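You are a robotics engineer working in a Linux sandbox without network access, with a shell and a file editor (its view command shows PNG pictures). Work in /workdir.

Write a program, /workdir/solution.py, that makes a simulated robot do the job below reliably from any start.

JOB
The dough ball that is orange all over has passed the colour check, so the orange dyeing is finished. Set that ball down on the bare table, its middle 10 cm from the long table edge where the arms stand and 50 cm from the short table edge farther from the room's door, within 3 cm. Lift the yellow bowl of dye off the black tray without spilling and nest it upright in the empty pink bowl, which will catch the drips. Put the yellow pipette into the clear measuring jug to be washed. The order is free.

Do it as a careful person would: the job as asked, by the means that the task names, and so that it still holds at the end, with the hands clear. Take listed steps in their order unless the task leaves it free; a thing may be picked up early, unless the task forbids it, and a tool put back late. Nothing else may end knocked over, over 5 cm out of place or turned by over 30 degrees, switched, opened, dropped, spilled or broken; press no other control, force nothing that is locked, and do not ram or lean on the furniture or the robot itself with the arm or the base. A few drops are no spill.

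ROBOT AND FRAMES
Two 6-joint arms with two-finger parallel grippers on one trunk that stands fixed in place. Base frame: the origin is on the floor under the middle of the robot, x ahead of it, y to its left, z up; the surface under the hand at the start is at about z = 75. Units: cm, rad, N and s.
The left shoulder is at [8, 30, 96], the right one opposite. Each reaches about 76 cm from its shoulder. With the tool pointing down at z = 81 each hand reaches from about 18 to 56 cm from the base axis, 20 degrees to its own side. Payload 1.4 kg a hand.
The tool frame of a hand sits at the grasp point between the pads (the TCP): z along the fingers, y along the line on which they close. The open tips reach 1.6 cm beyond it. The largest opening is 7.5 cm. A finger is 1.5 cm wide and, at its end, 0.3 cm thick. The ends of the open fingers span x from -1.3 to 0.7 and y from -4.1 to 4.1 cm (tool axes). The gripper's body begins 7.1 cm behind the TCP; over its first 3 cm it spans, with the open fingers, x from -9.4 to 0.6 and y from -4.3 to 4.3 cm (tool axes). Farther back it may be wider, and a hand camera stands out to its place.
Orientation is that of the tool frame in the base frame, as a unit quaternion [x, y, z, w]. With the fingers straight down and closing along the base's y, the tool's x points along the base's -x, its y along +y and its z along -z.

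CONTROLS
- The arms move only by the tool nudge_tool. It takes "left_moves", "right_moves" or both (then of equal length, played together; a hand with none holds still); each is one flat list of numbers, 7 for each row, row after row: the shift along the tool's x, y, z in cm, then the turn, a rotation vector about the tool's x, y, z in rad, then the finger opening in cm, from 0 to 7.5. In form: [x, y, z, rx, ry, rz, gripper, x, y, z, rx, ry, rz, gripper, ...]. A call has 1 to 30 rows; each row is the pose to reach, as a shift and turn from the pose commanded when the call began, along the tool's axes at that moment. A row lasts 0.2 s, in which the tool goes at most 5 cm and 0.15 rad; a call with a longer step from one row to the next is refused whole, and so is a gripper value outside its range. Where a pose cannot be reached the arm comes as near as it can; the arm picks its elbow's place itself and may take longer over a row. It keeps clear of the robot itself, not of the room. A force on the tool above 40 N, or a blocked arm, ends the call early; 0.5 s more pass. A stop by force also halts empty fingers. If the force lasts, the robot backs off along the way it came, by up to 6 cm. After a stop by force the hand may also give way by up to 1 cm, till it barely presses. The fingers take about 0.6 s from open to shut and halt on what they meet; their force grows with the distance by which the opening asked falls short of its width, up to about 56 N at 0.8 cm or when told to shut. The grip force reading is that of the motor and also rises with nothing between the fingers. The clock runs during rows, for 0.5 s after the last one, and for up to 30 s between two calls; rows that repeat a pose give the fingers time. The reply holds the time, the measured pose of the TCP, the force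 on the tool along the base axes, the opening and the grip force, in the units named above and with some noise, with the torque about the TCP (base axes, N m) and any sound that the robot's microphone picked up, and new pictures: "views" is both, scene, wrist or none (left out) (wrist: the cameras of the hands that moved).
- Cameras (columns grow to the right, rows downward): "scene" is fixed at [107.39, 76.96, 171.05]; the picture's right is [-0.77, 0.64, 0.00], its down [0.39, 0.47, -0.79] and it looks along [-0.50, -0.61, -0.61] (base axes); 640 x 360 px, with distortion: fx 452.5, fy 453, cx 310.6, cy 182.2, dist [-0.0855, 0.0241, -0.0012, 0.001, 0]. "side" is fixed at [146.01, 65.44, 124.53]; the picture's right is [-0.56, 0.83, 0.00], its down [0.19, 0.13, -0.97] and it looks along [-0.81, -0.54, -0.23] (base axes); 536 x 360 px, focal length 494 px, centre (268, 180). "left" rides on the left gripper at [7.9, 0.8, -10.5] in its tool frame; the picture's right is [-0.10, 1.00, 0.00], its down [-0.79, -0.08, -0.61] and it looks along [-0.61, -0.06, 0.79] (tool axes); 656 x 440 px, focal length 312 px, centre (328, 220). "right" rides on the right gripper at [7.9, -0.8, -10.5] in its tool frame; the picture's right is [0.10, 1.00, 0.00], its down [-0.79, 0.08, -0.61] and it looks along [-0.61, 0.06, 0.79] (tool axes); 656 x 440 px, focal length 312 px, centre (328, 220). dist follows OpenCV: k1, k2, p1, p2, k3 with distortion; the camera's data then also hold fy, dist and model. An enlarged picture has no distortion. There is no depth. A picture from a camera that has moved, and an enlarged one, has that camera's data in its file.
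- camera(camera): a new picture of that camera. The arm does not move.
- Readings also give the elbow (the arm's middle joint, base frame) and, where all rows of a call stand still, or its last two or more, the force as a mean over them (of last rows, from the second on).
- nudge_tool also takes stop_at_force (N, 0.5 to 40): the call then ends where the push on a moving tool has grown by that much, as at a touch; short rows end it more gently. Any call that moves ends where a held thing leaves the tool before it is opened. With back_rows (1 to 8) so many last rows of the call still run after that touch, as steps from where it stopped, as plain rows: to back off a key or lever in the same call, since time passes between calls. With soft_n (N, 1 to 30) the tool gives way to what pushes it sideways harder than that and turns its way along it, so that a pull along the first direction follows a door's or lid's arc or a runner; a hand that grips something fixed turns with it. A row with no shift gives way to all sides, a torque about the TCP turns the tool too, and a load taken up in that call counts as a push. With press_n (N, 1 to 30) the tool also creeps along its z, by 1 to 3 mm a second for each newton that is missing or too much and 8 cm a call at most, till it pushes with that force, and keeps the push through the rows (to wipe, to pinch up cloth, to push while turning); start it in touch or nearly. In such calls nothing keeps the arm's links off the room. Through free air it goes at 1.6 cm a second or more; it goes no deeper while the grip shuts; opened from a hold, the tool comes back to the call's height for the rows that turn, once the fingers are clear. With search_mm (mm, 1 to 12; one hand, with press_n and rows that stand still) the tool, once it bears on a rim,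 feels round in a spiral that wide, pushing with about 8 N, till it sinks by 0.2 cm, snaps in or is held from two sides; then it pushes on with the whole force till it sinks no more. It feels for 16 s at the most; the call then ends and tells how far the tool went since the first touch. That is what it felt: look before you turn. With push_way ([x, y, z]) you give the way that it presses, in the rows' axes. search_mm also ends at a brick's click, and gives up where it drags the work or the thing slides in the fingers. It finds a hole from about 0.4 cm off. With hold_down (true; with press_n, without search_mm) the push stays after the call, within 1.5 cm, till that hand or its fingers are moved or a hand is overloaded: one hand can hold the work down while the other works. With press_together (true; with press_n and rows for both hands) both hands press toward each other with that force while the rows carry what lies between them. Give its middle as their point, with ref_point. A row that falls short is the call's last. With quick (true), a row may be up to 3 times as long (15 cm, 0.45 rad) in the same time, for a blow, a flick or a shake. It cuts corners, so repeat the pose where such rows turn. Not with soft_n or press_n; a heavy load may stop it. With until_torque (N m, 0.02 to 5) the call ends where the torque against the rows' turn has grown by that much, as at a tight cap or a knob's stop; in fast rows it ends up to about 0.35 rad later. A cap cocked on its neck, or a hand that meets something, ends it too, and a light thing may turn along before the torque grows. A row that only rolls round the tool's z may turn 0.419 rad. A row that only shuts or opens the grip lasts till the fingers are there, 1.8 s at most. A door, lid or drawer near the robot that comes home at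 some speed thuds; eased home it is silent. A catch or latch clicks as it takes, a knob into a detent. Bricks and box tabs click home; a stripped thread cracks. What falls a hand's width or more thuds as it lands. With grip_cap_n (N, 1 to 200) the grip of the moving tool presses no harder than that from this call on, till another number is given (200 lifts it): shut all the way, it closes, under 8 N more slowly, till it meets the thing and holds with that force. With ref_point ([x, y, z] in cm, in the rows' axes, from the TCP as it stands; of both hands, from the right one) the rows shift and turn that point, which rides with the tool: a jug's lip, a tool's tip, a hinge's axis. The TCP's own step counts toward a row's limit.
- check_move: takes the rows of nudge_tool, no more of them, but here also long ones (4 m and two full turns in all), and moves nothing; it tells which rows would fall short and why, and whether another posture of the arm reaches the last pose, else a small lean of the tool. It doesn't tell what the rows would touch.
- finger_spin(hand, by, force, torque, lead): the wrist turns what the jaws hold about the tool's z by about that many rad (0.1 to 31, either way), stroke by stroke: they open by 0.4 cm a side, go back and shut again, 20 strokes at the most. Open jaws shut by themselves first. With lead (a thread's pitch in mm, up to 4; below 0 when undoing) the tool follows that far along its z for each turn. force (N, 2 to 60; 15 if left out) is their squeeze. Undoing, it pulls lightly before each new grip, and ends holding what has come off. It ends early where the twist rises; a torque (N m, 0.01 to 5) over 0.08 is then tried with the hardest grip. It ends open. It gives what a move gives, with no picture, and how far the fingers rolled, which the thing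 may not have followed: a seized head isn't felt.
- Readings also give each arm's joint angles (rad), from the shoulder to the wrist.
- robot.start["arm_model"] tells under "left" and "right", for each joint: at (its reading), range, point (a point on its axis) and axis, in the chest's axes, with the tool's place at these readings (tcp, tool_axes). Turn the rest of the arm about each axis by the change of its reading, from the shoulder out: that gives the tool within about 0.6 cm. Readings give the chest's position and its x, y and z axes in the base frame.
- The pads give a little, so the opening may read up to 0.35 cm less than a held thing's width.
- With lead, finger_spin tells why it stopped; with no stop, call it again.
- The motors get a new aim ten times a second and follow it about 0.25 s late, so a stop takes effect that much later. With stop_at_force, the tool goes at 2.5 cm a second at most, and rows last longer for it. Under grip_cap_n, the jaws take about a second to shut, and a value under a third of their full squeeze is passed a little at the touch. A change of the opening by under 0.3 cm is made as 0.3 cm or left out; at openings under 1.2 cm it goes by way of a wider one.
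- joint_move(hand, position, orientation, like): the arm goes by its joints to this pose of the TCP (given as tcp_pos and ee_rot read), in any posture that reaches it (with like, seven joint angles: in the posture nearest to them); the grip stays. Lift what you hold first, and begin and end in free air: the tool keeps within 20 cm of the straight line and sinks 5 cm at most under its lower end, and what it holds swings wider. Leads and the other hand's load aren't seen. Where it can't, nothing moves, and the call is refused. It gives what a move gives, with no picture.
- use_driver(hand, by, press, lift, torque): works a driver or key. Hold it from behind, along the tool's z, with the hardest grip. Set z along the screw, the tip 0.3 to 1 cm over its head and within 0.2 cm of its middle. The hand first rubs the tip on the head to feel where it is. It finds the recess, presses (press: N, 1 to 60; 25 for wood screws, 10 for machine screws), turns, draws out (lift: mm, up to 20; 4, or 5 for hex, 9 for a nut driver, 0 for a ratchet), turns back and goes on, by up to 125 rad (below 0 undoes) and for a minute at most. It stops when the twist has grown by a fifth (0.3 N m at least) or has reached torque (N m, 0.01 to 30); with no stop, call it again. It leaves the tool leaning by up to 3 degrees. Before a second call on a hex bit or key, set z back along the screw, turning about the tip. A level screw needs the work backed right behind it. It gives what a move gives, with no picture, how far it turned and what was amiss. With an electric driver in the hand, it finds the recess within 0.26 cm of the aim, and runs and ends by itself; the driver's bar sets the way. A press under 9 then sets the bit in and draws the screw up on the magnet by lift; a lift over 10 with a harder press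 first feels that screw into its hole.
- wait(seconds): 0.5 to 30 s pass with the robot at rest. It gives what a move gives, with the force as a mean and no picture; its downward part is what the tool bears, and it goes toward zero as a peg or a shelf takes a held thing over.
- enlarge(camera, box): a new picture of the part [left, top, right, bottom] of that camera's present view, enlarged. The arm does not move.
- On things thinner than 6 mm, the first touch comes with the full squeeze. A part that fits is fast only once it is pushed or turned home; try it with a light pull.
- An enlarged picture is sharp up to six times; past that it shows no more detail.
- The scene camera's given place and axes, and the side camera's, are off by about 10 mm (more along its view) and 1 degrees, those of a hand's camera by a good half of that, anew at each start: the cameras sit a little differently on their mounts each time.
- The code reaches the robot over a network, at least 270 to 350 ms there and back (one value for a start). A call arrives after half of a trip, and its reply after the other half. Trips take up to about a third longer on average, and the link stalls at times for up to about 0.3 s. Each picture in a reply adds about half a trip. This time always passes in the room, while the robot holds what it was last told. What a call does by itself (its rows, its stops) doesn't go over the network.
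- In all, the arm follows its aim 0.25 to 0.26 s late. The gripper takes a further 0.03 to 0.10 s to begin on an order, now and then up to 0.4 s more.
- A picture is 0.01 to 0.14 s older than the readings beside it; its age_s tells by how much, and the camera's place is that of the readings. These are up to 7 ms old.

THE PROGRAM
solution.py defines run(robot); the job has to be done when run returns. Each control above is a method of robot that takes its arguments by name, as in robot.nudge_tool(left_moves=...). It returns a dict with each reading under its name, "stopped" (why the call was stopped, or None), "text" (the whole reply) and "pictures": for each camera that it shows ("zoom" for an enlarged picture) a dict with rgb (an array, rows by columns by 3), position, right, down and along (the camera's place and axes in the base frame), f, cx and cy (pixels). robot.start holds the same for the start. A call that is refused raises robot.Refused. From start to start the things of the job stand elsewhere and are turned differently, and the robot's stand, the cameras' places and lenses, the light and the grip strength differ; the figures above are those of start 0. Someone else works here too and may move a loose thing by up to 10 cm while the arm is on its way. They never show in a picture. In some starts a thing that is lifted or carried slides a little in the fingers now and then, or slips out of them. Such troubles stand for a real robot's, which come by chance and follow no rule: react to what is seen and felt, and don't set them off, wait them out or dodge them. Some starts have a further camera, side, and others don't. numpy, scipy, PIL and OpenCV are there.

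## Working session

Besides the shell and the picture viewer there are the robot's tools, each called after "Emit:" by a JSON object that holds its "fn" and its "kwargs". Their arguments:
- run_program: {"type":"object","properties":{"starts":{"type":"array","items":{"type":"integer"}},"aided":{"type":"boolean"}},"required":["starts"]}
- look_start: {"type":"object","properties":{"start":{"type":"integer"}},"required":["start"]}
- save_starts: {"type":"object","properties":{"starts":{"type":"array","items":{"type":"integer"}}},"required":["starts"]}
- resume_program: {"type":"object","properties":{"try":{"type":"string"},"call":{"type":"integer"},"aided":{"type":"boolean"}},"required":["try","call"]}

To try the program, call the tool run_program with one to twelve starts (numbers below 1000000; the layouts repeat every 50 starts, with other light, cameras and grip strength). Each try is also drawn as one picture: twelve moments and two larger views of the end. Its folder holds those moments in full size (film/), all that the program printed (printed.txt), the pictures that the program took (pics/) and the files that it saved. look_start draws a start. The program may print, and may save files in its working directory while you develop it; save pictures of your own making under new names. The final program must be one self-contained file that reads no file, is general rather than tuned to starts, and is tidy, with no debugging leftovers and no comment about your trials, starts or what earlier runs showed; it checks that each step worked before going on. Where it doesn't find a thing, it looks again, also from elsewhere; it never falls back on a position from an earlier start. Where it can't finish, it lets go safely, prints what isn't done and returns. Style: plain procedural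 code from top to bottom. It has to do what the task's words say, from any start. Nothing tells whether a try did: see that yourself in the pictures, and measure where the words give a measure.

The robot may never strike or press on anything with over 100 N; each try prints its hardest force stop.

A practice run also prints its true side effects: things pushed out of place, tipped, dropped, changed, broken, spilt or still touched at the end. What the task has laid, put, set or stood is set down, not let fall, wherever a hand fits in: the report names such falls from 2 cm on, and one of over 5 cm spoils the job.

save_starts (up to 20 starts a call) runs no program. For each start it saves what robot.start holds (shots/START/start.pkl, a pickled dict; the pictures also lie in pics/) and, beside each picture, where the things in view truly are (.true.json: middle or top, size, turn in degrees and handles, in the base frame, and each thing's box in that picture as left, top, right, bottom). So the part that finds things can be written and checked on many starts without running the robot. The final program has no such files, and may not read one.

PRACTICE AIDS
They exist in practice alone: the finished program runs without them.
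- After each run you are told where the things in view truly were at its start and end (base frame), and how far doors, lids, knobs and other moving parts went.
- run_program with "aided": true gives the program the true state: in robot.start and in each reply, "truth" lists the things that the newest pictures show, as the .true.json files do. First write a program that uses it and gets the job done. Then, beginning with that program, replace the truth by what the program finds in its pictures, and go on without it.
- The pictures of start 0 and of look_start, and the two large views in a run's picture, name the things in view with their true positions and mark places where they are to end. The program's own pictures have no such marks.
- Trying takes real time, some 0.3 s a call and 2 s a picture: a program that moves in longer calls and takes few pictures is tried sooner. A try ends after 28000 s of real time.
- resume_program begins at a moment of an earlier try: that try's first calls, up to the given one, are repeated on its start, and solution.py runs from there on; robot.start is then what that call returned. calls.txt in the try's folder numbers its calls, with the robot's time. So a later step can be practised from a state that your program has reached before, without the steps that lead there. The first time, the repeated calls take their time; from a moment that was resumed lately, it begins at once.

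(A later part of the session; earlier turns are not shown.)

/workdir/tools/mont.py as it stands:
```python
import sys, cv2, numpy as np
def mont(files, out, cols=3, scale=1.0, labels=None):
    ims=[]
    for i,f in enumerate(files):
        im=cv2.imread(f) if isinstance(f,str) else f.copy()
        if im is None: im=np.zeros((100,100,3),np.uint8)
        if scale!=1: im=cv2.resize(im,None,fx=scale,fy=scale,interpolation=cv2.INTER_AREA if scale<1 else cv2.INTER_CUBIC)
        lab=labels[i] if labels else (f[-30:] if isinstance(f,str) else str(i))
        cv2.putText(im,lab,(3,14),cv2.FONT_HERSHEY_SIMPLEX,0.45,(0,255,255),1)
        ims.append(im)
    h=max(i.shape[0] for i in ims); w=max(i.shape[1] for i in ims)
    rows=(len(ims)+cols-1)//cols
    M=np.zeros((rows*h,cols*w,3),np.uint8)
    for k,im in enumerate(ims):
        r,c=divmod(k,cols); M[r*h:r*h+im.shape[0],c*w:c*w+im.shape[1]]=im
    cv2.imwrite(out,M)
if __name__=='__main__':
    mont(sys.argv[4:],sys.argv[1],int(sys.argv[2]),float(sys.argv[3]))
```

Emit:
{"fn": "run_program", "kwargs": {"starts": [2,5,9,11,18,25,27,30], "aided": true}}

```text
start 2: the program ran to its end; ended at 293 s after 113 calls; force stops 0; side effects: none; picture: runs/008_start2/film.png
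truly, at the start (base frame, cm): all-orange dough ball middle [58.0, 25.0, 77.7], turned 90.0 degrees; craft table middle [97.0, 25.0, 37.5], turned 90.0 degrees; plastic bowl middle [61.0, 14.0, 78.0], turned 90.0 degrees; plastic bowl middle [41.1, 37.3, 77.7], turned 86.0 degrees; yellow pipette middle [40.0, 6.6, 75.5], turned 88.0 degrees; measuring jug middle [60.5, -15.0, 82.2], turned 0.0 degrees; scrap of dried leaf middle [45.8, 23.2, 75.2], turned 90.0 degrees; dark dried chickpea middle [46.3, 14.8, 75.3], turned 90.0 degrees; yellow pipette bulb middle [39.8, 12.0, 75.7], slid to -0.0 (shut 0.0, open 0.6); dark dried chickpea middle [45.1, 12.9, 75.4], turned 90.0 degrees; steel mixing bowl middle [52.0, -49.0, 80.2], turned 90.0 degrees; orange-dotted dough ball middle [65.5, 27.0, 77.4], turned 90.0 degrees; orange-flecked dough ball middle [67.5, 18.2, 77.4], turned 90.0 degrees; split dough ball middle [72.1, 33.1, 77.4], turned 90.0 degrees; kitchen scale middle [72.0, -29.5, 75.9], turned 94.0 degrees; dark dried chickpea middle [54.4, 0.9, 75.4], turned 90.0 degrees
truly, at the end (base frame, cm): all-orange dough ball middle [45.8, -16.3, 77.4], turned 90.0 degrees; craft table middle [97.0, 25.0, 37.5], turned 90.0 degrees; plastic bowl middle [41.2, 37.3, 79.5], turned 89.0 degrees; plastic bowl middle [41.2, 37.3, 77.7], turned 85.0 degrees; yellow pipette middle [59.4, -14.6, 81.2], turned -159.0 degrees; measuring jug middle [60.5, -15.0, 82.2], turned 0.0 degrees; steel mixing bowl middle [52.0, -49.0, 80.2], turned 90.0 degrees; scrap of dried leaf middle [45.8, 23.2, 75.2], turned 90.0 degrees; dark dried chickpea middle [46.3, 14.8, 75.3], turned 90.0 degrees; dark dried chickpea middle [45.1, 12.9, 75.4], turned 90.0 degrees; dye bottle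 middle [42.5, 72.0, 80.8], turned 98.0 degrees; orange-dotted dough ball middle [65.5, 27.0, 77.4], turned 90.0 degrees
truly, parts that move: yellow pipette bulb slides from 0 (shut) to 6 (open) mm: -0 at the start, -0 to -0 on the way, -0 at the end; kitchen scale tare button slides from 0 (shut) to 2 (open) mm: -0 at the start, -0 to -0 on the way, -0 at the end
True True True

start 5: the program ran to its end; ended at 340 s after 137 calls; force stops 0; side effects: none; picture: runs/008_start5/film.png
truly, at the start (base frame, cm): all-orange dough ball middle [63.0, 15.0, 77.7], turned 90.0 degrees; craft table middle [102.0, 15.0, 37.5], turned 90.0 degrees; plastic bowl middle [66.0, 4.0, 78.0], turned 90.0 degrees; plastic bowl middle [47.0, 22.0, 77.7], turned 90.0 degrees; yellow pipette middle [46.6, -12.1, 75.5], turned 69.0 degrees; measuring jug middle [65.5, -25.0, 82.2], turned 0.0 degrees; scrap of dried leaf middle [50.8, 13.2, 75.2], turned 90.0 degrees; yellow pipette bulb middle [48.1, -6.9, 75.7], slid to -0.0 (shut 0.0, open 0.6); dark dried chickpea middle [51.3, 4.8, 75.3], turned 90.0 degrees; dark dried chickpea middle [59.4, -9.1, 75.4], turned 90.0 degrees; dark dried chickpea middle [50.1, 2.9, 75.4], turned 90.0 degrees; lid middle [47.5, 62.0, 86.1], turned 98.0 degrees; dye bottle middle [47.5, 62.0, 80.8], turned 98.0 degrees; steel mixing bowl middle [57.0, -59.0, 80.2], turned 90.0 degrees; orange-dotted dough ball middle [70.5, 17.0, 77.4], turned 90.0 degrees; lid middle [48.7, 68.8, 86.1], turned 80.0 degrees
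truly, at the end (base frame, cm): all-orange dough ball middle [50.4, -27.1, 77.4], turned 88.0 degrees; craft table middle [102.0, 15.0, 37.5], turned 90.0 degrees; plastic bowl middle [47.0, 22.1, 79.6], turned 79.0 degrees; plastic bowl middle [47.0, 22.1, 77.7], turned 88.0 degrees; yellow pipette middle [64.9, -24.7, 81.5], turned 178.0 degrees; measuring jug middle [65.5, -25.0, 82.2], turned 0.0 degrees; lid middle [47.5, 62.0, 86.1], turned 98.0 degrees; dye bottle middle [47.5, 62.0, 80.8], turned 98.0 degrees; lid middle [48.7, 68.8, 86.1], turned 80.0 degrees; steel mixing bowl middle [57.0, -59.0, 80.2], turned 90.0 degrees; dye bottle middle [48.7, 68.8, 80.8], turned 80.0 degrees; scrap of dried leaf middle [50.8, 13.2, 75.2], turned 90.0 degrees; lid middle [47.5, 75.6, 86.1], turned 93.0 degrees; dye bottle middle [47.5, 75.6, 80.8], turned 93.0 degrees
truly, parts that move: yellow pipette bulb slides from 0 (shut) to 6 (open) mm: -0 at the start, -0 to -0 on the way, -0 at the end; red-stained pipette bulb slides from 0 (shut) to 6 (open) mm: -0 at the start, -0 to -0 on the way, -0 at the end; kitchen scale tare button slides from 0 (shut) to 2 (open) mm: -0 at the start, -0 to -0 on the way, -0 at the end
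True True True

start 9: the program ran to its end; ended at 286 s after 116 calls; force stops 0; side effects: none; picture: runs/008_start9/film.png
truly, at the start (base frame, cm): all-orange dough ball middle [63.0, 20.0, 77.7], turned 90.0 degrees; craft table middle [102.0, 20.0, 37.5], turned 90.0 degrees; plastic bowl middle [66.0, 9.0, 78.0], turned 90.0 degrees; plastic bowl middle [45.3, 35.2, 77.7], turned -166.0 degrees; yellow pipette middle [46.7, -9.3, 75.5], turned -68.0 degrees; measuring jug middle [65.5, -20.0, 82.2], turned 0.0 degrees; scrap of dried leaf middle [50.8, 18.2, 75.2], turned 90.0 degrees; yellow pipette bulb middle [49.1, -14.2, 75.7], slid to -0.0 (shut 0.0, open 0.6); dark dried chickpea middle [51.3, 9.8, 75.3], turned 90.0 degrees; dark dried chickpea middle [50.1, 7.9, 75.4], turned 90.0 degrees; steel mixing bowl middle [57.0, -54.0, 80.2], turned 90.0 degrees; orange-dotted dough ball middle [70.5, 22.0, 77.4], turned 90.0 degrees; dark dried chickpea middle [59.4, -4.1, 75.4], turned 90.0 degrees; lid middle [47.5, 67.0, 86.1], turned 98.0 degrees; orange-flecked dough ball middle [72.5, 13.2, 77.4], turned 90.0 degrees; dye bottle middle [47.5, 67.0, 80.8], turned 98.0 degrees
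truly, at the end (base frame, cm): all-orange dough ball middle [50.2, -22.1, 77.4], turned 28.0 degrees; craft table middle [102.0, 20.0, 37.5], turned 90.0 degrees; plastic bowl middle [45.7, 35.3, 79.3], turned 95.0 degrees; plastic bowl middle [45.7, 35.3, 77.7], turned -165.0 degrees; yellow pipette middle [64.8, -19.4, 81.5], turned -170.0 degrees; measuring jug middle [65.5, -20.0, 82.2], turned 0.0 degrees; lid middle [47.5, 67.0, 86.1], turned 98.0 degrees; steel mixing bowl middle [57.0, -54.0, 80.2], turned 90.0 degrees; dye bottle middle [47.5, 67.0, 80.8], turned 98.0 degrees; scrap of dried leaf middle [50.8, 18.2, 75.2], turned 90.0 degrees; lid middle [48.7, 73.8, 86.1], turned 80.0 degrees; dye bottle middle [48.7, 73.8, 80.8], turned 80.0 degrees; dark dried chickpea middle [50.1, 7.9, 75.4], turned 90.0 degrees
truly, parts that move: yellow pipette bulb slides from 0 (shut) to 6 (open) mm: -0 at the start, -0 to -0 on the way, -0 at the end; red-stained pipette bulb slides from 0 (shut) to 6 (open) mm: -0 at the start, -0 to -0 on the way, -0 at the end; kitchen scale tare button slides from 0 (shut) to 2 (open) mm: -0 at the start, -0 to -0 on the way, -0 at the end
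True True True

start 11: the program ran to its end; ended at 271 s after 110 calls; force stops 0; side effects: none; picture: runs/008_start11/film.png
truly, at the start (base frame, cm): all-orange dough ball middle [58.0, 15.0, 77.7], turned 90.0 degrees; craft table middle [97.0, 15.0, 37.5], turned 90.0 degrees; plastic bowl middle [61.0, 4.0, 78.0], turned 90.0 degrees; plastic bowl middle [39.8, 23.8, 77.7], turned 169.0 degrees; yellow pipette middle [38.9, -7.9, 75.5], turned 100.0 degrees; measuring jug middle [60.5, -25.0, 82.2], turned 0.0 degrees; scrap of dried leaf middle [45.8, 13.2, 75.2], turned 90.0 degrees; dark dried chickpea middle [54.4, -9.1, 75.4], turned 90.0 degrees; dark dried chickpea middle [46.3, 4.8, 75.3], turned 90.0 degrees; dark dried chickpea middle [45.1, 2.9, 75.4], turned 90.0 degrees; orange-dotted dough ball middle [65.5, 17.0, 77.4], turned 90.0 degrees; lid middle [42.5, 62.0, 86.1], turned 98.0 degrees; steel mixing bowl middle [52.0, -59.0, 80.2], turned 90.0 degrees; dye bottle middle [42.5, 62.0, 80.8], turned 98.0 degrees; split dough ball middle [72.1, 23.1, 77.4], turned 90.0 degrees; kitchen scale middle [72.0, -39.5, 75.9], turned 94.0 degrees
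truly, at the end (base frame, cm): all-orange dough ball middle [45.2, -26.9, 77.4], turned 138.0 degrees; craft table middle [97.0, 15.0, 37.5], turned 90.0 degrees; plastic bowl middle [40.6, 23.5, 79.6], turned 97.0 degrees; plastic bowl middle [40.6, 23.5, 77.7], turned 169.0 degrees; yellow pipette middle [60.5, -24.2, 81.9], turned -174.0 degrees; measuring jug middle [60.5, -25.0, 82.2], turned 0.0 degrees; lid middle [42.5, 62.0, 86.1], turned 98.0 degrees; dye bottle middle [42.5, 62.0, 80.8], turned 98.0 degrees; steel mixing bowl middle [52.0, -59.0, 80.2], turned 90.0 degrees; lid middle [43.7, 68.8, 86.1], turned 80.0 degrees; dye bottle middle [43.7, 68.8, 80.8], turned 80.0 degrees; scrap of dried leaf middle [45.8, 13.2, 75.2], turned 90.0 degrees; lid middle [42.5, 75.6, 86.1], turned 93.0 degrees; dye bottle middle [42.5, 75.6, 80.8], turned 93.0 degrees; plastic bowl middle [58.5, 65.0, 77.7], turned 90.0 degrees
truly, parts that move: yellow pipette bulb slides from 0 (shut) to 6 (open) mm: -0 at the start, -0 to -0 on the way, -0 at the end; red-stained pipette bulb slides from 0 (shut) to 6 (open) mm: -0 at the start, -0 to -0 on the way, -0 at the end; kitchen scale tare button slides from 0 (shut) to 2 (open) mm: -0 at the start, -0 to -0 on the way, -0 at the end
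True True True

start 18: the program ran to its end; ended at 356 s after 138 calls; force stops 0; side effects: none; picture: runs/008_start18/film.png
truly, at the start (base frame, cm): all-orange dough ball middle [68.0, 20.0, 77.7], turned 90.0 degrees; craft table middle [107.0, 20.0, 37.5], turned 90.0 degrees; plastic bowl middle [71.0, 9.0, 78.0], turned 90.0 degrees; plastic bowl middle [51.8, 26.4, 77.7], turned 83.0 degrees; yellow pipette middle [50.5, 10.7, 75.5], turned -77.0 degrees; measuring jug middle [70.5, -20.0, 82.2], turned 0.0 degrees; scrap of dried leaf middle [55.8, 18.2, 75.2], turned 90.0 degrees; dark dried chickpea middle [56.3, 9.8, 75.3], turned 90.0 degrees; dark dried chickpea middle [55.1, 7.9, 75.4], turned 90.0 degrees; yellow pipette bulb middle [52.1, 5.5, 75.7], slid to -0.0 (shut 0.0, open 0.6); steel mixing bowl middle [62.0, -54.0, 80.2], turned 90.0 degrees; dark dried chickpea middle [64.4, -4.1, 75.4], turned 90.0 degrees; orange-dotted dough ball middle [75.5, 22.0, 77.4], turned 90.0 degrees; lid middle [52.5, 67.0, 86.1], turned 98.0 degrees; dye bottle middle [52.5, 67.0, 80.8], turned 98.0 degrees; orange-flecked dough ball middle [77.5, 13.2, 77.4], turned 90.0 degrees
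truly, at the end (base frame, cm): all-orange dough ball middle [55.0, -22.2, 77.4], turned 59.0 degrees; craft table middle [107.0, 20.0, 37.5], turned 90.0 degrees; plastic bowl middle [51.0, 27.8, 79.3], turned 81.0 degrees; plastic bowl middle [51.0, 27.8, 77.7], turned 81.0 degrees; yellow pipette middle [72.1, -19.6, 82.5], turned 175.0 degrees; measuring jug middle [70.5, -20.0, 82.2], turned 0.0 degrees; lid middle [52.5, 67.0, 86.1], turned 98.0 degrees; steel mixing bowl middle [62.0, -54.0, 80.2], turned 90.0 degrees; dye bottle middle [52.5, 67.0, 80.8], turned 98.0 degrees; scrap of dried leaf middle [55.8, 18.2, 75.2], turned 90.0 degrees; lid middle [53.7, 73.8, 86.1], turned 80.0 degrees
truly, parts that move: yellow pipette bulb slides from 0 (shut) to 6 (open) mm: -0 at the start, -0 to -0 on the way, -0 at the end; kitchen scale tare button slides from 0 (shut) to 2 (open) mm: -0 at the start, -0 to -0 on the way, -0 at the end
True True True

start 25: the program ran to its end; ended at 309 s after 120 calls; force stops 0; side effects: none; picture: runs/008_start25/film.png
truly, at the start (base frame, cm): all-orange dough ball middle [68.0, 25.0, 77.7], turned 90.0 degrees; craft table middle [107.0, 25.0, 37.5], turned 90.0 degrees; plastic bowl middle [71.0, 14.0, 78.0], turned 90.0 degrees; plastic bowl middle [50.3, 34.5, 77.7], turned 113.0 degrees; yellow pipette middle [48.9, 3.2, 75.5], turned 134.0 degrees; measuring jug middle [70.5, -15.0, 82.2], turned 0.0 degrees; scrap of dried leaf middle [55.8, 23.2, 75.2], turned 90.0 degrees; yellow pipette bulb middle [44.9, 6.8, 75.7], slid to -0.0 (shut 0.0, open 0.6); steel mixing bowl middle [62.0, -49.0, 80.2], turned 90.0 degrees; orange-dotted dough ball middle [75.5, 27.0, 77.4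], turned 90.0 degrees; dark dried chickpea middle [64.4, 0.9, 75.4], turned 90.0 degrees; orange-flecked dough ball middle [77.5, 18.2, 77.4], turned 90.0 degrees; lid middle [52.5, 72.0, 86.1], turned 98.0 degrees; split dough ball middle [82.1, 33.1, 77.4], turned 90.0 degrees; kitchen scale middle [82.0, -29.5, 75.9], turned 94.0 degrees; dye bottle middle [52.5, 72.0, 80.8], turned 98.0 degrees
truly, at the end (base frame, cm): all-orange dough ball middle [55.4, -16.7, 77.4], turned 45.0 degrees; craft table middle [107.0, 25.0, 37.5], turned 90.0 degrees; plastic bowl middle [52.0, 35.3, 79.3], turned 71.0 degrees; plastic bowl middle [52.0, 35.3, 77.7], turned 111.0 degrees; yellow pipette middle [71.3, -14.1, 82.3], turned -166.0 degrees; measuring jug middle [70.5, -15.0, 82.2], turned 0.0 degrees; steel mixing bowl middle [62.0, -49.0, 80.2], turned 90.0 degrees; scrap of dried leaf middle [55.8, 23.2, 75.2], turned 90.0 degrees; lid middle [52.5, 72.0, 86.1], turned 98.0 degrees; dark dried chickpea middle [55.1, 12.9, 75.4], turned 90.0 degrees; dye bottle middle [52.5, 72.0, 80.8], turned 98.0 degrees
truly, parts that move: yellow pipette bulb slides from 0 (shut) to 6 (open) mm: -0 at the start, -0 to -0 on the way, -0 at the end; kitchen scale tare button slides from 0 (shut) to 2 (open) mm: -0 at the start, -0 to -0 on the way, -0 at the end; red-stained pipette bulb slides from 0 (shut) to 6 (open) mm: -0 at the start, -0 to -0 on the way, -0 at the end
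True True True

start 27: the program ran to its end; ended at 351 s after 140 calls; force stops 0; side effects: none; picture: runs/008_start27/film.png
truly, at the start (base frame, cm): all-orange dough ball middle [58.0, 15.0, 77.7], turned 90.0 degrees; craft table middle [97.0, 15.0, 37.5], turned 90.0 degrees; plastic bowl middle [61.0, 4.0, 78.0], turned 90.0 degrees; plastic bowl middle [40.1, 32.2, 77.7], turned -80.0 degrees; yellow pipette middle [45.3, -14.9, 75.5], turned 102.0 degrees; measuring jug middle [60.5, -25.0, 82.2], turned 0.0 degrees; scrap of dried leaf middle [45.8, 13.2, 75.2], turned 90.0 degrees; yellow pipette bulb middle [43.8, -9.7, 75.7], slid to -0.0 (shut 0.0, open 0.6); dark dried chickpea middle [54.4, -9.1, 75.4], turned 90.0 degrees; dark dried chickpea middle [46.3, 4.8, 75.3], turned 90.0 degrees; dark dried chickpea middle [45.1, 2.9, 75.4], turned 90.0 degrees; orange-dotted dough ball middle [65.5, 17.0, 77.4], turned 90.0 degrees; lid middle [42.5, 62.0, 86.1], turned 98.0 degrees; steel mixing bowl middle [52.0, -59.0, 80.2], turned 90.0 degrees; dye bottle middle [42.5, 62.0, 80.8], turned 98.0 degrees; split dough ball middle [72.1, 23.1, 77.4], turned 90.0 degrees
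truly, at the end (base frame, cm): all-orange dough ball middle [45.1, -26.8, 77.4], turned 92.0 degrees; craft table middle [97.0, 15.0, 37.5], turned 90.0 degrees; plastic bowl middle [41.1, 32.3, 79.5], turned 113.0 degrees; plastic bowl middle [41.1, 32.3, 77.7], turned -81.0 degrees; yellow pipette middle [60.6, -25.0, 81.9], turned 175.0 degrees; measuring jug middle [60.5, -25.1, 82.2], turned 3.0 degrees; lid middle [42.5, 62.0, 86.1], turned 98.0 degrees; dye bottle middle [42.5, 62.0, 80.8], turned 98.0 degrees; steel mixing bowl middle [52.0, -59.0, 80.2], turned 90.0 degrees; lid middle [43.7, 68.8, 86.1], turned 80.0 degrees; scrap of dried leaf middle [45.8, 13.2, 75.2], turned 90.0 degrees; dye bottle middle [43.7, 68.8, 80.8], turned 80.0 degrees; dye bottle middle [42.5, 75.6, 80.8], turned 93.0 degrees; plastic bowl middle [58.5, 65.0, 77.7], turned 90.0 degrees; dark dried chickpea middle [54.4, -9.1, 75.4], turned 90.0 degrees; dark dried chickpea middle [45.1, 2.9, 75.4], turned 90.0 degrees
truly, parts that move: yellow pipette bulb slides from 0 (shut) to 6 (open) mm: -0 at the start, -0 to -0 on the way, -0 at the end; red-stained pipette bulb slides from 0 (shut) to 6 (open) mm: -0 at the start, -0 to -0 on the way, -0 at the end; kitchen scale tare button slides from 0 (shut) to 2 (open) mm: -0 at the start, -0 to -0 on the way, -0 at the end
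True True True

start 30: the program ran to its end; ended at 330 s after 126 calls; force stops 0; side effects: none; picture: runs/008_start30/film.png
truly, at the start (base frame, cm): all-orange dough ball middle [68.0, 25.0, 77.7], turned 90.0 degrees; craft table middle [107.0, 25.0, 37.5], turned 90.0 degrees; plastic bowl middle [71.0, 14.0, 78.0], turned 90.0 degrees; plastic bowl middle [51.3, 43.0, 77.7], turned 170.0 degrees; yellow pipette middle [48.5, 13.6, 75.5], turned -121.0 degrees; measuring jug middle [70.5, -15.0, 82.2], turned 0.0 degrees; scrap of dried leaf middle [55.8, 23.2, 75.2], turned 90.0 degrees; yellow pipette bulb middle [46.0, 8.8, 75.7], slid to -0.0 (shut 0.0, open 0.6); steel mixing bowl middle [62.0, -49.0, 80.2], turned 90.0 degrees; orange-dotted dough ball middle [75.5, 27.0, 77.4], turned 90.0 degrees; orange-flecked dough ball middle [77.5, 18.2, 77.4], turned 90.0 degrees; split dough ball middle [82.1, 33.1, 77.4], turned 90.0 degrees; lid middle [52.5, 72.0, 86.1], turned 98.0 degrees; kitchen scale middle [82.0, -29.5, 75.9], turned 94.0 degrees; dye bottle middle [52.5, 72.0, 80.8], turned 98.0 degrees; blue-patched dough ball middle [82.2, 19.9, 77.5], turned 90.0 degrees
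truly, at the end (base frame, cm): all-orange dough ball middle [55.4, -16.0, 77.4], turned 48.0 degrees; craft table middle [107.0, 25.0, 37.5], turned 90.0 degrees; plastic bowl middle [51.8, 43.1, 79.4], turned 85.0 degrees; plastic bowl middle [51.8, 43.1, 77.7], turned 167.0 degrees; yellow pipette middle [71.9, -14.2, 82.5], turned -167.0 degrees; measuring jug middle [70.5, -15.0, 82.2], turned 0.0 degrees; scrap of dried leaf middle [55.8, 23.2, 75.2], turned 90.0 degrees; steel mixing bowl middle [62.0, -49.0, 80.2], turned 90.0 degrees; lid middle [52.5, 72.0, 86.1], turned 98.0 degrees; dark dried chickpea middle [56.3, 14.8, 75.3], turned 90.0 degrees; dark dried chickpea middle [55.1, 12.9, 75.4], turned 90.0 degrees; dye bottle middle [52.5, 72.0, 80.8], turned 98.0 degrees
truly, parts that move: yellow pipette bulb slides from 0 (shut) to 6 (open) mm: -0 at the start, -0 to -0 on the way, -0 at the end; kitchen scale tare button slides from 0 (shut) to 2 (open) mm: -0 at the start, -0 to -0 on the way, -0 at the end
True True True
```

```bash
cd /workdir; for s in 2 5 9 11 18 25 27 30; do echo "== $s $(grep -c PLAN runs/008_start$s/log.txt) plans; closeins: $(grep -c 'close_in>see' runs/008_start$s/log.txt)"; grep -E "\['|pink|jug" runs/008_start$s/log.txt | cut -c1-130; done 2>&1 | head -70; python3 - <<'P'
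import re,glob,numpy as np,collections
D=collections.defaultdict(list)
for f in glob.glob('runs/008_*/log.txt'):
    prev=None;k=0
    for l in open(f):
        m=re.match(r'\d+ \S+ [lr] (\S+) (\d+) ',l)
        if m: 
            k=k+1 if prev and prev[0]==m[1] else 0; prev=(m[1],int(m[2]))
        m=re.match(r'\s+miss \[(.*?)\]',l)
        if m: D[(prev[0].replace('move>move','move').split('>',1)[1],min(k,2))].append(np.array(m[1].split(),float))
for k,v in sorted(D.items()):
    v=np.array(v); print(k,len(v),'mean',v.mean(0).round(2),'sd',v.std(0).round(2))
P
```

```text
== 2 7 plans; closeins: 8
      TRUE pink [41.1 37.3 77.7] 86.0  
      TRUE measuring jug [ 60.5 -15.   82.2] 0.0  
== 5 8 plans; closeins: 10
      TRUE pink [47.  22.  77.7] 90.0  
      TRUE measuring jug [ 65.5 -25.   82.2] 0.0  
      TRUE pink [46.5 22.5 77.7] 89.0  [11.6, 11.4, 5.5]
      TRUE pink [47.  22.1 77.7] 88.0  [11.6, 11.4, 5.5]
== 9 6 plans; closeins: 8
      TRUE pink [45.3 35.2 77.7] -166.0  
      TRUE measuring jug [ 65.5 -20.   82.2] 0.0  
      TRUE pink [45.6 35.3 77.8] -164.0 1 [11.6, 11.4, 5.5]
== 11 6 plans; closeins: 8
      TRUE pink [39.8 23.8 77.7] 169.0  
      TRUE measuring jug [ 60.5 -25.   82.2] 0.0  
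54 138.7 l do_ball>move_ball>travel 30 [42.82  0.99 84.99] D42.2 tilt25 roll-40 F [-1  1  0] gap 3.3 0.0 stopped in row 30 (left h
      TRUE pink [40.3 23.8 77.8] 170.0 1 [11.6, 11.4, 5.5]
      TRUE pink [40.6 23.5 77.7] 169.0  [11.6, 11.4, 5.5]
== 18 8 plans; closeins: 10
      TRUE pink [51.8 26.4 77.7] 83.0  
      TRUE measuring jug [ 70.5 -20.   82.2] 0.0  
      TRUE pink [50.6 27.8 77.7] 80.0  [11.6, 11.4, 5.5]
      TRUE pink [51.  27.9 77.8] 80.0 1 [11.6, 11.4, 5.5]
== 25 7 plans; closeins: 8
      TRUE pink [50.3 34.5 77.7] 113.0  
      TRUE measuring jug [ 70.5 -15.   82.2] 0.0  
      TRUE pink [50.8 34.5 77.7] 113.0  [11.6, 11.4, 5.5]
      TRUE pink [50.6 34.9 77.7] 112.0  [11.6, 11.4, 5.5]
      TRUE pink [52.  35.3 77.7] 111.0  [11.6, 11.4, 5.5]
== 27 8 plans; closeins: 10
      TRUE pink [40.1 32.2 77.7] -80.0  
      TRUE measuring jug [ 60.5 -25.   82.2] 0.0  
      TRUE pink [40.8 32.4 77.9] -79.0 2 [11.6, 11.4, 5.5]
      TRUE pink [41.1 32.3 77.7] -81.0  [11.6, 11.4, 5.5]
== 30 7 plans; closeins: 8
      TRUE pink [51.3 43.  77.7] 170.0  
      TRUE measuring jug [ 70.5 -15.   82.2] 0.0  
      TRUE pink [51.9 43.2 78.1] 169.0 6 [11.6, 11.4, 5.5]
      TRUE pink [51.9 43.2 77.7] 166.0  [11.6, 11.4, 5.5]
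('move', 0) 16 mean [-0.02 -0.01 -0.04] sd [0.07 0.12 0.08]
('move', 1) 16 mean [-0.01  0.04 -0.13] sd [0.09 0.18 0.08]
('move', 2) 40 mean [-0.01 -0.    0.04] sd [0.09 0.18 0.09]
('move_ball>move', 0) 12 mean [ 0.1  -0.13  0.48] sd [0.14 0.2  0.39]
('move_ball>rise>move', 0) 26 mean [-0.08 -0.06 -0.22] sd [0.4  0.17 0.8 ]
('move_ball>settle>move', 0) 25 mean [0.   0.03 0.02] sd [0.16 0.1  0.21]
('move_ball>settle>move', 1) 8 mean [ 0.05 -0.05 -0.07] sd [0.18 0.13 0.31]
('move_ball>settle>move', 2) 4 mean [ 0.06 -0.05  0.1 ] sd [0.2  0.17 0.41]
('move_bowl>move', 0) 16 mean [ 0.64 -0.    0.77] sd [0.37 0.14 0.34]
('move_bowl>rise>move', 0) 16 mean [-0.08  0.14 -0.32] sd [0.35 0.12 0.7 ]
('move_bowl>settle>move', 0) 16 mean [-0.09 -0.01  0.04] sd [0.18 0.1  0.21]
('move_bowl>settle>move', 1) 14 mean [ 0.01 -0.01 -0.02] sd [0.18 0.08 0.2 ]
('move_bowl>settle>move', 2) 10 mean [-0.14  0.05 -0.14] sd [0.15 0.05 0.2 ]
('relay_pipette>move', 0) 6 mean [-0.05  0.02  0.31] sd [0.08 0.06 0.21]
('relay_pipette>rise>move', 0) 6 mean [ 0.03  0.06 -0.12] sd [0.06 0.05 0.17]
('relay_pipette>settle>move', 0) 6 mean [ 0.01 -0.07  0.15] sd [0.06 0.11 0.12]
('relay_pipette>settle>move', 1) 2 mean [ 0.08 -0.04  0.1 ] sd [0.04 0.14 0.1 ]
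('relay_pipette>settle>move', 2) 1 mean [-0.02  0.07  0.04] sd [0. 0. 0.]
('relay_pipette>take_pipette>move', 0) 6 mean [-0.   -0.03  0.67] sd [0.14 0.06 0.2 ]
('relay_pipette>take_pipette>rise>move', 0) 6 mean [ 0.02  0.01 -0.09] sd [0.07 0.05 0.04]
('relay_pipette>take_pipette>settle>move', 0) 6 mean [-0.07 -0.03 -0.08] sd [0.15 0.06 0.1 ]
('relay_pipette>take_pipette>settle>move', 1) 2 mean [0.39 0.16 0.21] sd [0.08 0.04 0.06]
('relay_pipette>take_pipette>settle>move', 2) 2 mean [-0.3  -0.1  -0.02] sd [0.06 0.12 0.02]
('rise>move', 0) 8 mean [-0.04 -0.01  0.04] sd [0.04 0.02 0.08]
('rise>move', 1) 8 mean [-0.05  0.01  0.08] sd [0.05 0.02 0.05]
('wash_pipette>move', 0) 16 mean [ 0.   -0.01  0.08] sd [0.15 0.13 0.22]
('wash_pipette>settle>move', 0) 8 mean [ 0.    0.01 -0.13] sd [0.24 0.14 0.42]
('wash_pipette>settle>move', 1) 6 mean [-0.09  0.01 -0.02] sd [0.26 0.08 0.59]
('wash_pipette>settle>move', 2) 5 mean [-0.02  0.05  0.09] sd [0.2  0.1  0.58]
('wash_pipette>take_pipette>move', 0) 8 mean [0.1  0.13 0.59] sd [0.14 0.09 0.31]
('wash_pipette>take_pipette>rise>move', 0) 8 mean [ 0.07  0.02 -0.08] sd [0.12 0.06 0.25]
('wash_pipette>take_pipette>settle>move', 0) 8 mean [-0.05  0.01 -0.01] sd [0.15 0.12 0.19]
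('wash_pipette>take_pipette>settle>move', 1) 5 mean [-0.   -0.07 -0.23] sd [0.27 0.16 0.28]
('wash_pipette>take_pipette>settle>move', 2) 4 mean [0.12 0.09 0.34] sd [0.15 0.09 0.28]
```

```bash
cd /workdir; sed -n '/^4[89] /,/^6[2] /p' runs/008_start11/log.txt | sed 's/do_ball>//' | cut -c1-330; echo; sed -n '/close_in>travel/h; /do_bowl/,$p' runs/008_start18/log.txt | sed 's/do_bowl>//; s/move_bowl>//' | cut -c1-150 | tail -52
```

```text
48 120.6 l move_ball>close_in>travel 9 [56.73 15.64 82.2 ] D45.8 tilt25 roll10 F [-2  0  1] gap 7.5 0.1  
49 None camera left move_ball>close_in>see
50 124.2 l move_ball>settle>move>move 12 [57.78 15.21 77.96] D45.9 tilt25 roll10 F [-6  2  0] gap 7.5 0.1  
         miss [0.14 0.03 0.11] 0.4 sag [ 0.1  0.  -0.   0.2 -0.   0.1]
51 128.2 l move_ball>set_fingers 8 [58.15 15.07 78.04] D46.0 tilt26 roll10 F [-2  1  0] gap 5.17 3.0  
      TRUE all-orange dough ball [58.1 15.3 77.7] 92.0  [5.4, 5.1, 4.8]
52 130.7 l move_ball>rise>move>move 9 [57.76 15.17 80.17] D46.5 tilt25 roll10 F [ 0  0 -3] gap 5.17 3.5  
      TRUE all-orange dough ball [57.6 15.4 79.7] 92.0 1 [5.4, 5.1, 4.8]
         miss [-0.39  0.1  -0.87] 1.3 sag [ 0.1  0.6 -0.1  0.5 -0.   0.1]
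53 None camera left move_ball>see
54 138.7 l move_ball>travel 30 [42.82  0.99 84.99] D42.2 tilt25 roll-40 F [-1  1  0] gap 3.3 0.0 stopped in row 30 (left hand): the held thing left the tool; the commanded pose is now the measured one ['stopped in row 30 (left hand): the held thing left the tool; the commanded pose is now the measured one']
      TRUE all-orange dough ball [41.1 -3.  77.5] 157.0 98 [5.4, 5.1, 4.8]
55 None camera left move_ball>see
      TRUE all-orange dough ball [40.  -3.2 77.4] 164.0 114 [5.4, 5.1, 4.8]
56 141.3 l move_ball>let_go>set_fingers 5 [42.83  0.99 84.99] D42.2 tilt25 roll-40 F [ 0  0 -1] gap 7.5 0.1  
      TRUE all-orange dough ball [39.4 -3.7 77.4] 167.0 129 [5.4, 5.1, 4.8]
57 144.5 l move_ball>rise>move>move 12 [42.98  0.96 92.23] D44.9 tilt25 roll-40 F [ 1  0 -2] gap 7.5 0.0  
         miss [ 0.15 -0.03  0.24] 0.5 sag [ 0.1  0.5 -0.1  0.4 -0.   0.1]
58 None camera left move_ball>see
59 151.7 l look_at>make_way>park>travel 30 [30.75 38.1  98.83] D36.3 tilt10 roll-1 F [-4 -2 -3] gap 7.5 0.1  
60 153.5 l look_at>make_way>park>travel 5 [30.49 38.98 99.06] D36.5 tilt10 roll0 F [-2 -2 -1] gap 7.5 0.0  
61 158.1 r look_at>travel 19 [ 28.77 -12.24  95.74] D35.6 tilt12 roll0 F [-2 -3 -1] gap 7.5 0.0  
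62 None camera right look_at>see

109 284.7 r look_at>make_way>park>travel 13 [ 30.24 -38.67  99.07] D36.5 tilt10 roll-0 F [1 0 0] gap 7.49 0.1  
110 287.8 l look_at>travel 11 [37.96 27.48 96.15] D38.1 tilt13 roll0 F [-3  1 -1] gap 7.49 0.0  
111 None camera left look_at>see
   PLAN plan_bowl 0.0s {'arm': 'left', 'tcp': array([67.51, 13.55, 80.42]), 'score': np.float64(1.48), 'place': array([51.8 , 26.4 , 76.53]), 'turn': 
112 295.1 l close_in>travel 29 [67.57 13.48 89.76] D50.6 tilt43 roll-44 F [-7  3  0] gap 7.49 0.1  
113 None camera left close_in>see
114 299.1 l close_in>travel 10 [67.43 13.63 84.28] D49.0 tilt43 roll-44 F [ 8 -3  1] gap 3.0 0.0  
115 None camera left close_in>see
116 303.2 l settle>move>move 13 [67.37 13.34 80.46] D48.7 tilt43 roll-44 F [-6  2  1] gap 3.0 0.1  
         miss [-0.14 -0.21  0.04] 0.2 sag [-0.1 -0.1  0.9 -0.6  0.  -0.3]
117 304.9 l settle>move>move 4 [67.86 13.5  80.8 ] D48.9 tilt43 roll-44 F [-8  2  0] gap 3.0 0.0  
         miss [ 0.35 -0.05  0.38] 0.6 sag [-0.1  0.1  0.  -0.6 -0.  -0.2]
118 306.7 l settle>move>move 5 [67.08 13.62 79.93] D48.6 tilt42 roll-44 F [ 4 -2 -2] gap 3.0 0.0  
         miss [-0.43  0.07 -0.49] 0.9 sag [-0.1 -0.   0.6 -0.6  0.  -0.2]
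119 310.9 l set_fingers 8 [67.07 13.63 79.93] D48.6 tilt42 roll-44 F [0 0 0] gap 0.46 6.9  
      TRUE yellow [70.3  8.5 78.3] 80.0 3 [11.9, 11.7, 5.5]
120 312.6 l set_fingers 4 [67.04 13.63 79.92] D48.6 tilt42 roll-44 F [0 0 0] gap 0.4 54.9  
121 315.3 l rise>move>move 9 [66.65 13.96 80.26] D48.8 tilt41 roll-44 F [ 2 -1 -4] gap 0.4 55.0  
      TRUE yellow [69.8  8.9 78.4] 80.0 2 [11.9, 11.7, 5.5]
         miss [-0.39  0.33 -1.16] 1.8 sag [-0.1  0.7  0.3  0.1  0.  -0.2]
122 None camera left see
123 322.9 l travel 30 [50.12 29.06 85.74] D31.6 tilt40 roll-31 F [ 4 -1 -2] gap 0.4 55.1  
      TRUE yellow [53.3 24.3 83.9] 80.0 1 [11.9, 11.7, 5.5]
      TRUE pink [50.6 27.8 77.7] 80.0  [11.6, 11.4, 5.5]
124 325.8 l travel 10 [47.62 31.56 86.26] D29.0 tilt41 roll-28 F [ 4 -1 -3] gap 0.4 55.2  
      TRUE yellow [50.8 26.9 84.4] 80.0 2 [11.9, 11.7, 5.5]
125 None camera left see
126 328.9 l settle>move>move 8 [47.13 32.57 86.86] D28.2 tilt42 roll-27 F [ 4  0 -2] gap 0.4 54.9  
      TRUE yellow [50.4 27.9 85.2] 80.0 4 [11.9, 11.7, 5.5]
         miss [-0.12  0.08 -0.04] 0.6 sag [-0.1  0.6  0.4  1.7 -0.4 -0.8]
127 None camera left see
128 332.7 l settle>move>move 12 [47.05 32.47 83.08] D26.9 tilt42 roll-27 F [0 0 0] gap 0.4 55.0  
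      TRUE yellow [50.3 27.8 81.4] 80.0 3 [11.9, 11.7, 5.5]
         miss [-0.23 -0.02 -0.22] 0.6 sag [-0.1  0.7  0.6  2.  -0.3 -0.8]
129 334.3 l settle>move>move 4 [47.4  32.51 83.38] D26.9 tilt43 roll-27 F [ 0  0 -5] gap 0.4 54.8  
      TRUE yellow [50.6 27.8 81.8] 80.0 4 [11.9, 11.7, 5.5]
         miss [0.12 0.02 0.08] 0.5 sag [-0.1  0.7  0.6  1.7 -0.3 -0.8]
130 None camera left see
131 338.2 l move>move 13 [47.73 32.49 81.29] D26.6 tilt43 roll-27 F [0 1 2] gap 0.4 54.6  
      TRUE yellow [51.  28.  79.8] 80.0 5 [11.9, 11.7, 5.5]
      TRUE pink [51.  27.9 77.8] 80.0 1 [11.6, 11.4, 5.5]
         miss [0.3  0.01 0.41] 0.7 sag [-0.1  0.7  0.6  1.7 -0.3 -0.8]
132 None camera left see
133 340.9 l let_go>set_fingers 5 [48.34 32.47 81.71] D26.6 tilt45 roll-27 F [0 1 2] gap 2.01 0.0  
      TRUE yellow [51.  28.  79.3] 80.0  [11.9, 11.7, 5.5]
134 343.9 l move>move 11 [47.32 32.09 85.13] D25.2 tilt48 roll-28 F [ 4  1 -1] gap 2.01 0.1  
         miss [ 1.09 -0.08  1.31] 3.1 sag [ 0.1  0.2  0.2  0.5 -0.2 -0.3]
135 346.8 l rise>move>move 10 [47.59 32.15 90.71] D27.3 tilt49 roll-28 F [ 1  0 -2] gap 2.01 0.1  
         miss [0.27 0.06 0.58] 1.1 sag [ 0.1 -0.2  0.   0.4 -0.2 -0.3]
136 352.1 l look_at>travel 22 [37.12 28.44 95.79] D37.3 tilt12 roll-0 F [-2  1 -1] gap 2.01 0.2  
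137 None camera left look_at>see
138 355.5 l park>travel 10 [30.36 39.09 99.29] D36.6 tilt11 roll0 F [ 0 -1 -2] gap 2.01 0.1  
```

```bash
cd /workdir; ls runs/006_start0/film; python3 tools/mont.py out/m.png 4 0.6 $(ls runs/006_start0/film/*.png | head -12); head -30 runs/006_start0/log.txt | cut -c1-140; grep -n -B3 -A3 'pink' runs/008_start25/log.txt | sed 's/do_bowl>//; s/move_bowl>//' | cut -c1-150 | tail -24
```

```text
00_0s.png
01_16s.png
02_27s.png
03_50s.png
04_71s.png
05_81s.png
06_105s.png
07_117s.png
08_138s.png
09_163s.png
10_181s.png
11_204s.png
1.9 l 6 at [39.61 30.01 93.85] lag [-0.17  0.02 -0.65] [ 0.5  0.8 -0.5] D 42.6 F [0.5, -0.2, -3.1] gap 7.49 0.1   
3.7 l 5 at [31.44 39.19 97.87] lag [ 0.07 -0.04 -0.13] [ 0.3  0.5 -0.5] D 36.4 F [3.0, 0.9, 2.6] gap 7.49 0.0   
5.8 r 6 at [ 39.67 -30.21  93.79] lag [-0.19  0.02 -0.61] [-0.2  0.9  0. ] D 42.6 F [2.9, -0.4, -1.4] gap 7.49 0.2   
7.6 r 5 at [ 31.39 -39.23  97.9 ] lag [ 0.02  0.   -0.1 ] [0.  0.4 0.6] D 36.4 F [6.4, -0.6, 2.7] gap 7.49 0.1   
11.0 l 13 at [62.1 23.2 89.3] lag [-0.28  0.21  0.3 ] [0.2 0.3 0.4] D 46.4 F [-11.3, 0.0, -0.9] gap 7.49 0.1   
12.3 l 2 at [62.88 22.58 90.07] lag [0.01 0.18 0.43] [ 0.1 -0.7 -0.1] D 47.1 F [-6.1, 0.4, -0.5] gap 7.49 0.0   
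13.9 l 4 at [64.07 22.54 92.24] lag [0.02 0.03 0.4 ] [ 0.1 -0.6  0.1] D 49.0 F [-9.8, 0.6, -2.3] gap 7.49 0.0   
16.1 l 7 at [64.27 21.76 90.38] lag [0.1  0.12 0.88] [-0.2 -0.7 -0.4] D 48.4 F [0.5, -0.5, 1.0] gap 7.49 0.0   
17.4 l 2 at [64.22 21.67 90.36] lag [0.05 0.11 0.47] [-0.2 -0.7 -0.4] D 48.5 F [-9.8, 1.6, -1.2] gap 7.49 0.0   
18.9 l 3 at [64.37 21.72 91.42] lag [0.1  0.06 0.54] [-0.2 -0.8 -0.4] D 48.9 F [2.5, 0.6, -1.0] gap 7.49 0.1   
21.1 l 7 at [64.05 23.79 90.93] lag [ 0.21 -0.22 -0.69] [0.  0.4 0.1] D 48.7 F [7.8, -1.0, 0.3] gap 7.49 0.0   
22.4 l 2 at [63.98 23.66 90.94] lag [ 0.26  0.03 -0.72] [ 0.1  0.4 -0. ] D 48.6 F [7.5, -1.2, 0.9] gap 7.49 0.1   
26.2 l 15 at [54.05 33.77 88.51] lag [-0.01 -0.3  -0.49] [-0.4  0.9 -0.1] D 34.1 F [4.5, 0.0, -0.9] gap 7.49 0.1   
27.4 l 2 at [53.79 34.08 88.59] lag [ 0.01 -0.26 -0.51] [-0.4  0.8 -0.1] D 33.9 F [4.2, 0.2, -0.1] gap 7.49 0.0   
28.6 l 2 at [53.82 34.03 88.64] lag [-0.2  -0.15 -0.74] [-0.3  0.7 -0.1] D 34.3 F [-1.4, -0.6, -2.6] gap 7.49 0.0   
30.6 l 6 at [56.09 33.97 86.18] lag [-0.29 -0.16  0.02] [-0.3  0.4 -0.2] D 35.4 F [-5.4, 0.0, 1.2] gap 7.49 0.1   
32.3 l 4 at [54.1  34.35 84.65] lag [-0.01 -0.19 -0.55] [-0.2  0.7  0.1] D 33.0 F [4.9, 0.1, -1.4] gap 7.49 0.1   
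33.5 l 2 at [54.1  34.19 84.63] lag [-0.17  0.01 -0.62] [-0.2  0.8 -0.1] D 33.1 F [1.2, 0.3, -2.2] gap 7.49 0.1   
36.4 l 10 at [53.46 31.38 87.51] lag [ 0.23  0.03 -0.37] [-0.1  0.  -0.3] D 32.9 F [3.8, 1.1, -1.2] gap 7.49 0.0   
37.6 l 2 at [53.47 31.13 87.19] lag [-0.27 -0.02  0.15] [-0.2  0.1 -0.2] D 33.1 F [-5.0, 0.9, 0.4] gap 7.49 0.1   
44.5 l 30 at [45.22 27.75 87.74] lag [-0.06 -0.26 -0.47] [-0.1  0.4 -0.9] D 34.1 F [3.7, 1.0, -1.6] gap 7.49 0.1   
46.9 l 8 at [45.72 28.5  88.47] lag [-0.15 -0.19 -0.53] [-0.   0.7 -0.5] D 34.3 F [0.9, 0.2, -2.2] gap 7.49 0.0   
50.0 l 11 at [48.29 30.65 87.08] lag [-0.33 -0.15  0.07] [0.4 0.3 0.1] D 36.0 F [-6.9, -1.1, 0.6] gap 7.49 0.0   
51.4 l 3 at [47.56 30.66 86.51] lag [-0.06 -0.08 -0.51] [0.4 0.9 0.1] D 35.1 F [5.3, 0.2, 0.1] gap 7.49 0.1   
53.6 l 7 at [48.14 29.44 88.19] lag [-0.22  0.14 -0.74] [ 0.1  0.7 -0.2] D 36.5 F [-0.3, 0.8, -2.1] gap 7.49 0.2   
54.8 l 2 at [48.05 29.09 88.43] lag [-0.17  0.04 -0.78] [-0.1  0.9 -0.3] D 36.5 F [1.3, 1.2, -2.2] gap 7.49 0.0   
56.1 l 2 at [48.02 29.1  88.86] lag [ 0.18 -0.03 -0.25] [-0.   0.4 -0.3] D 36.1 F [3.4, 0.5, 0.4] gap 7.49 0.1   
57.3 l 2 at [48.03 29.12 88.36] lag [ 0.14 -0.03  0.25] [ 0.  -0.1 -0.2] D 35.7 F [1.2, 0.2, 1.0] gap 7.49 0.0   
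58.9 l 4 at [46.89 29.95 89.78] lag [ 0.32 -0.05 -0.27] [ 0.3 -0.   0. ] D 35.5 F [4.6, -0.4, -0.9] gap 7.49 0.1   
64.6 l 24 at [49.81 20.73 89.29] lag [0.06 0.21 0.29] [ 0.  -0.4  0.5] D 45.0 F [-8.4, 2.2, -1.3] gap 7.49 0.1   
1-      TRUE all-orange dough ball [68.  25.  77.7] 90.0  
2-      TRUE yellow [71. 14. 78.] 90.0  
3:      TRUE pink [50.3 34.5 77.7] 113.0  
4-      TRUE yellow pipette [48.9  3.2 75.5] 134.0 2 
5-      TRUE measuring jug [ 70.5 -15.   82.2] 0.0  
6-1 2.7 l survey>rise>move>move 10 [39.64 30.22 97.78] D44.3 tilt0 roll0 F [ 0  0 -2] gap 7.49 0.0  
--
193-112 None camera left see
194-113 291.9 l move>move 12 [48.08 38.98 82.11] D27.8 tilt44 roll-23 F [-1  0  2] gap 0.43 53.2  
195-      TRUE yellow [50.9 34.5 80.1] 76.0 6 [11.9, 11.7, 5.5]
196:      TRUE pink [50.8 34.5 77.7] 113.0  [11.6, 11.4, 5.5]
197-         miss [0.58 0.   0.67] 1.5 sag [ 0.   0.7  0.5  2.  -0.9 -0.4]
198-114 None camera left see
199-115 294.4 l let_go>set_fingers 5 [48.39 38.72 82.34] D27.8 tilt45 roll-24 F [0 1 2] gap 2.01 0.5  
200-      TRUE yellow [50.7 34.8 80. ] 74.0 3 [11.9, 11.7, 5.5]
201:      TRUE pink [50.6 34.9 77.7] 112.0  [11.6, 11.4, 5.5]
202-116 297.5 l move>move 11 [47.4  38.42 85.84] D26.5 tilt48 roll-23 F [ 3  0 -2] gap 2.01 0.1  
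203-      TRUE yellow [52.  35.3 79.3] 71.0  [11.9, 11.7, 5.5]
204:      TRUE pink [52.  35.3 77.7] 111.0  [11.6, 11.4, 5.5]
205-         miss [1.1  0.09 1.38] 3.4 sag [-0.   0.1  0.3  0.6 -0.3 -0.4]
206-117 300.4 l rise>move>move 10 [47.73 38.51 91.37] D28.7 tilt49 roll-24 F [-1  0 -3] gap 2.01 0.0  
207-         miss [0.33 0.09 0.53] 0.9 sag [-0.  -0.1 -0.1  0.4 -0.3 -0.4]
```

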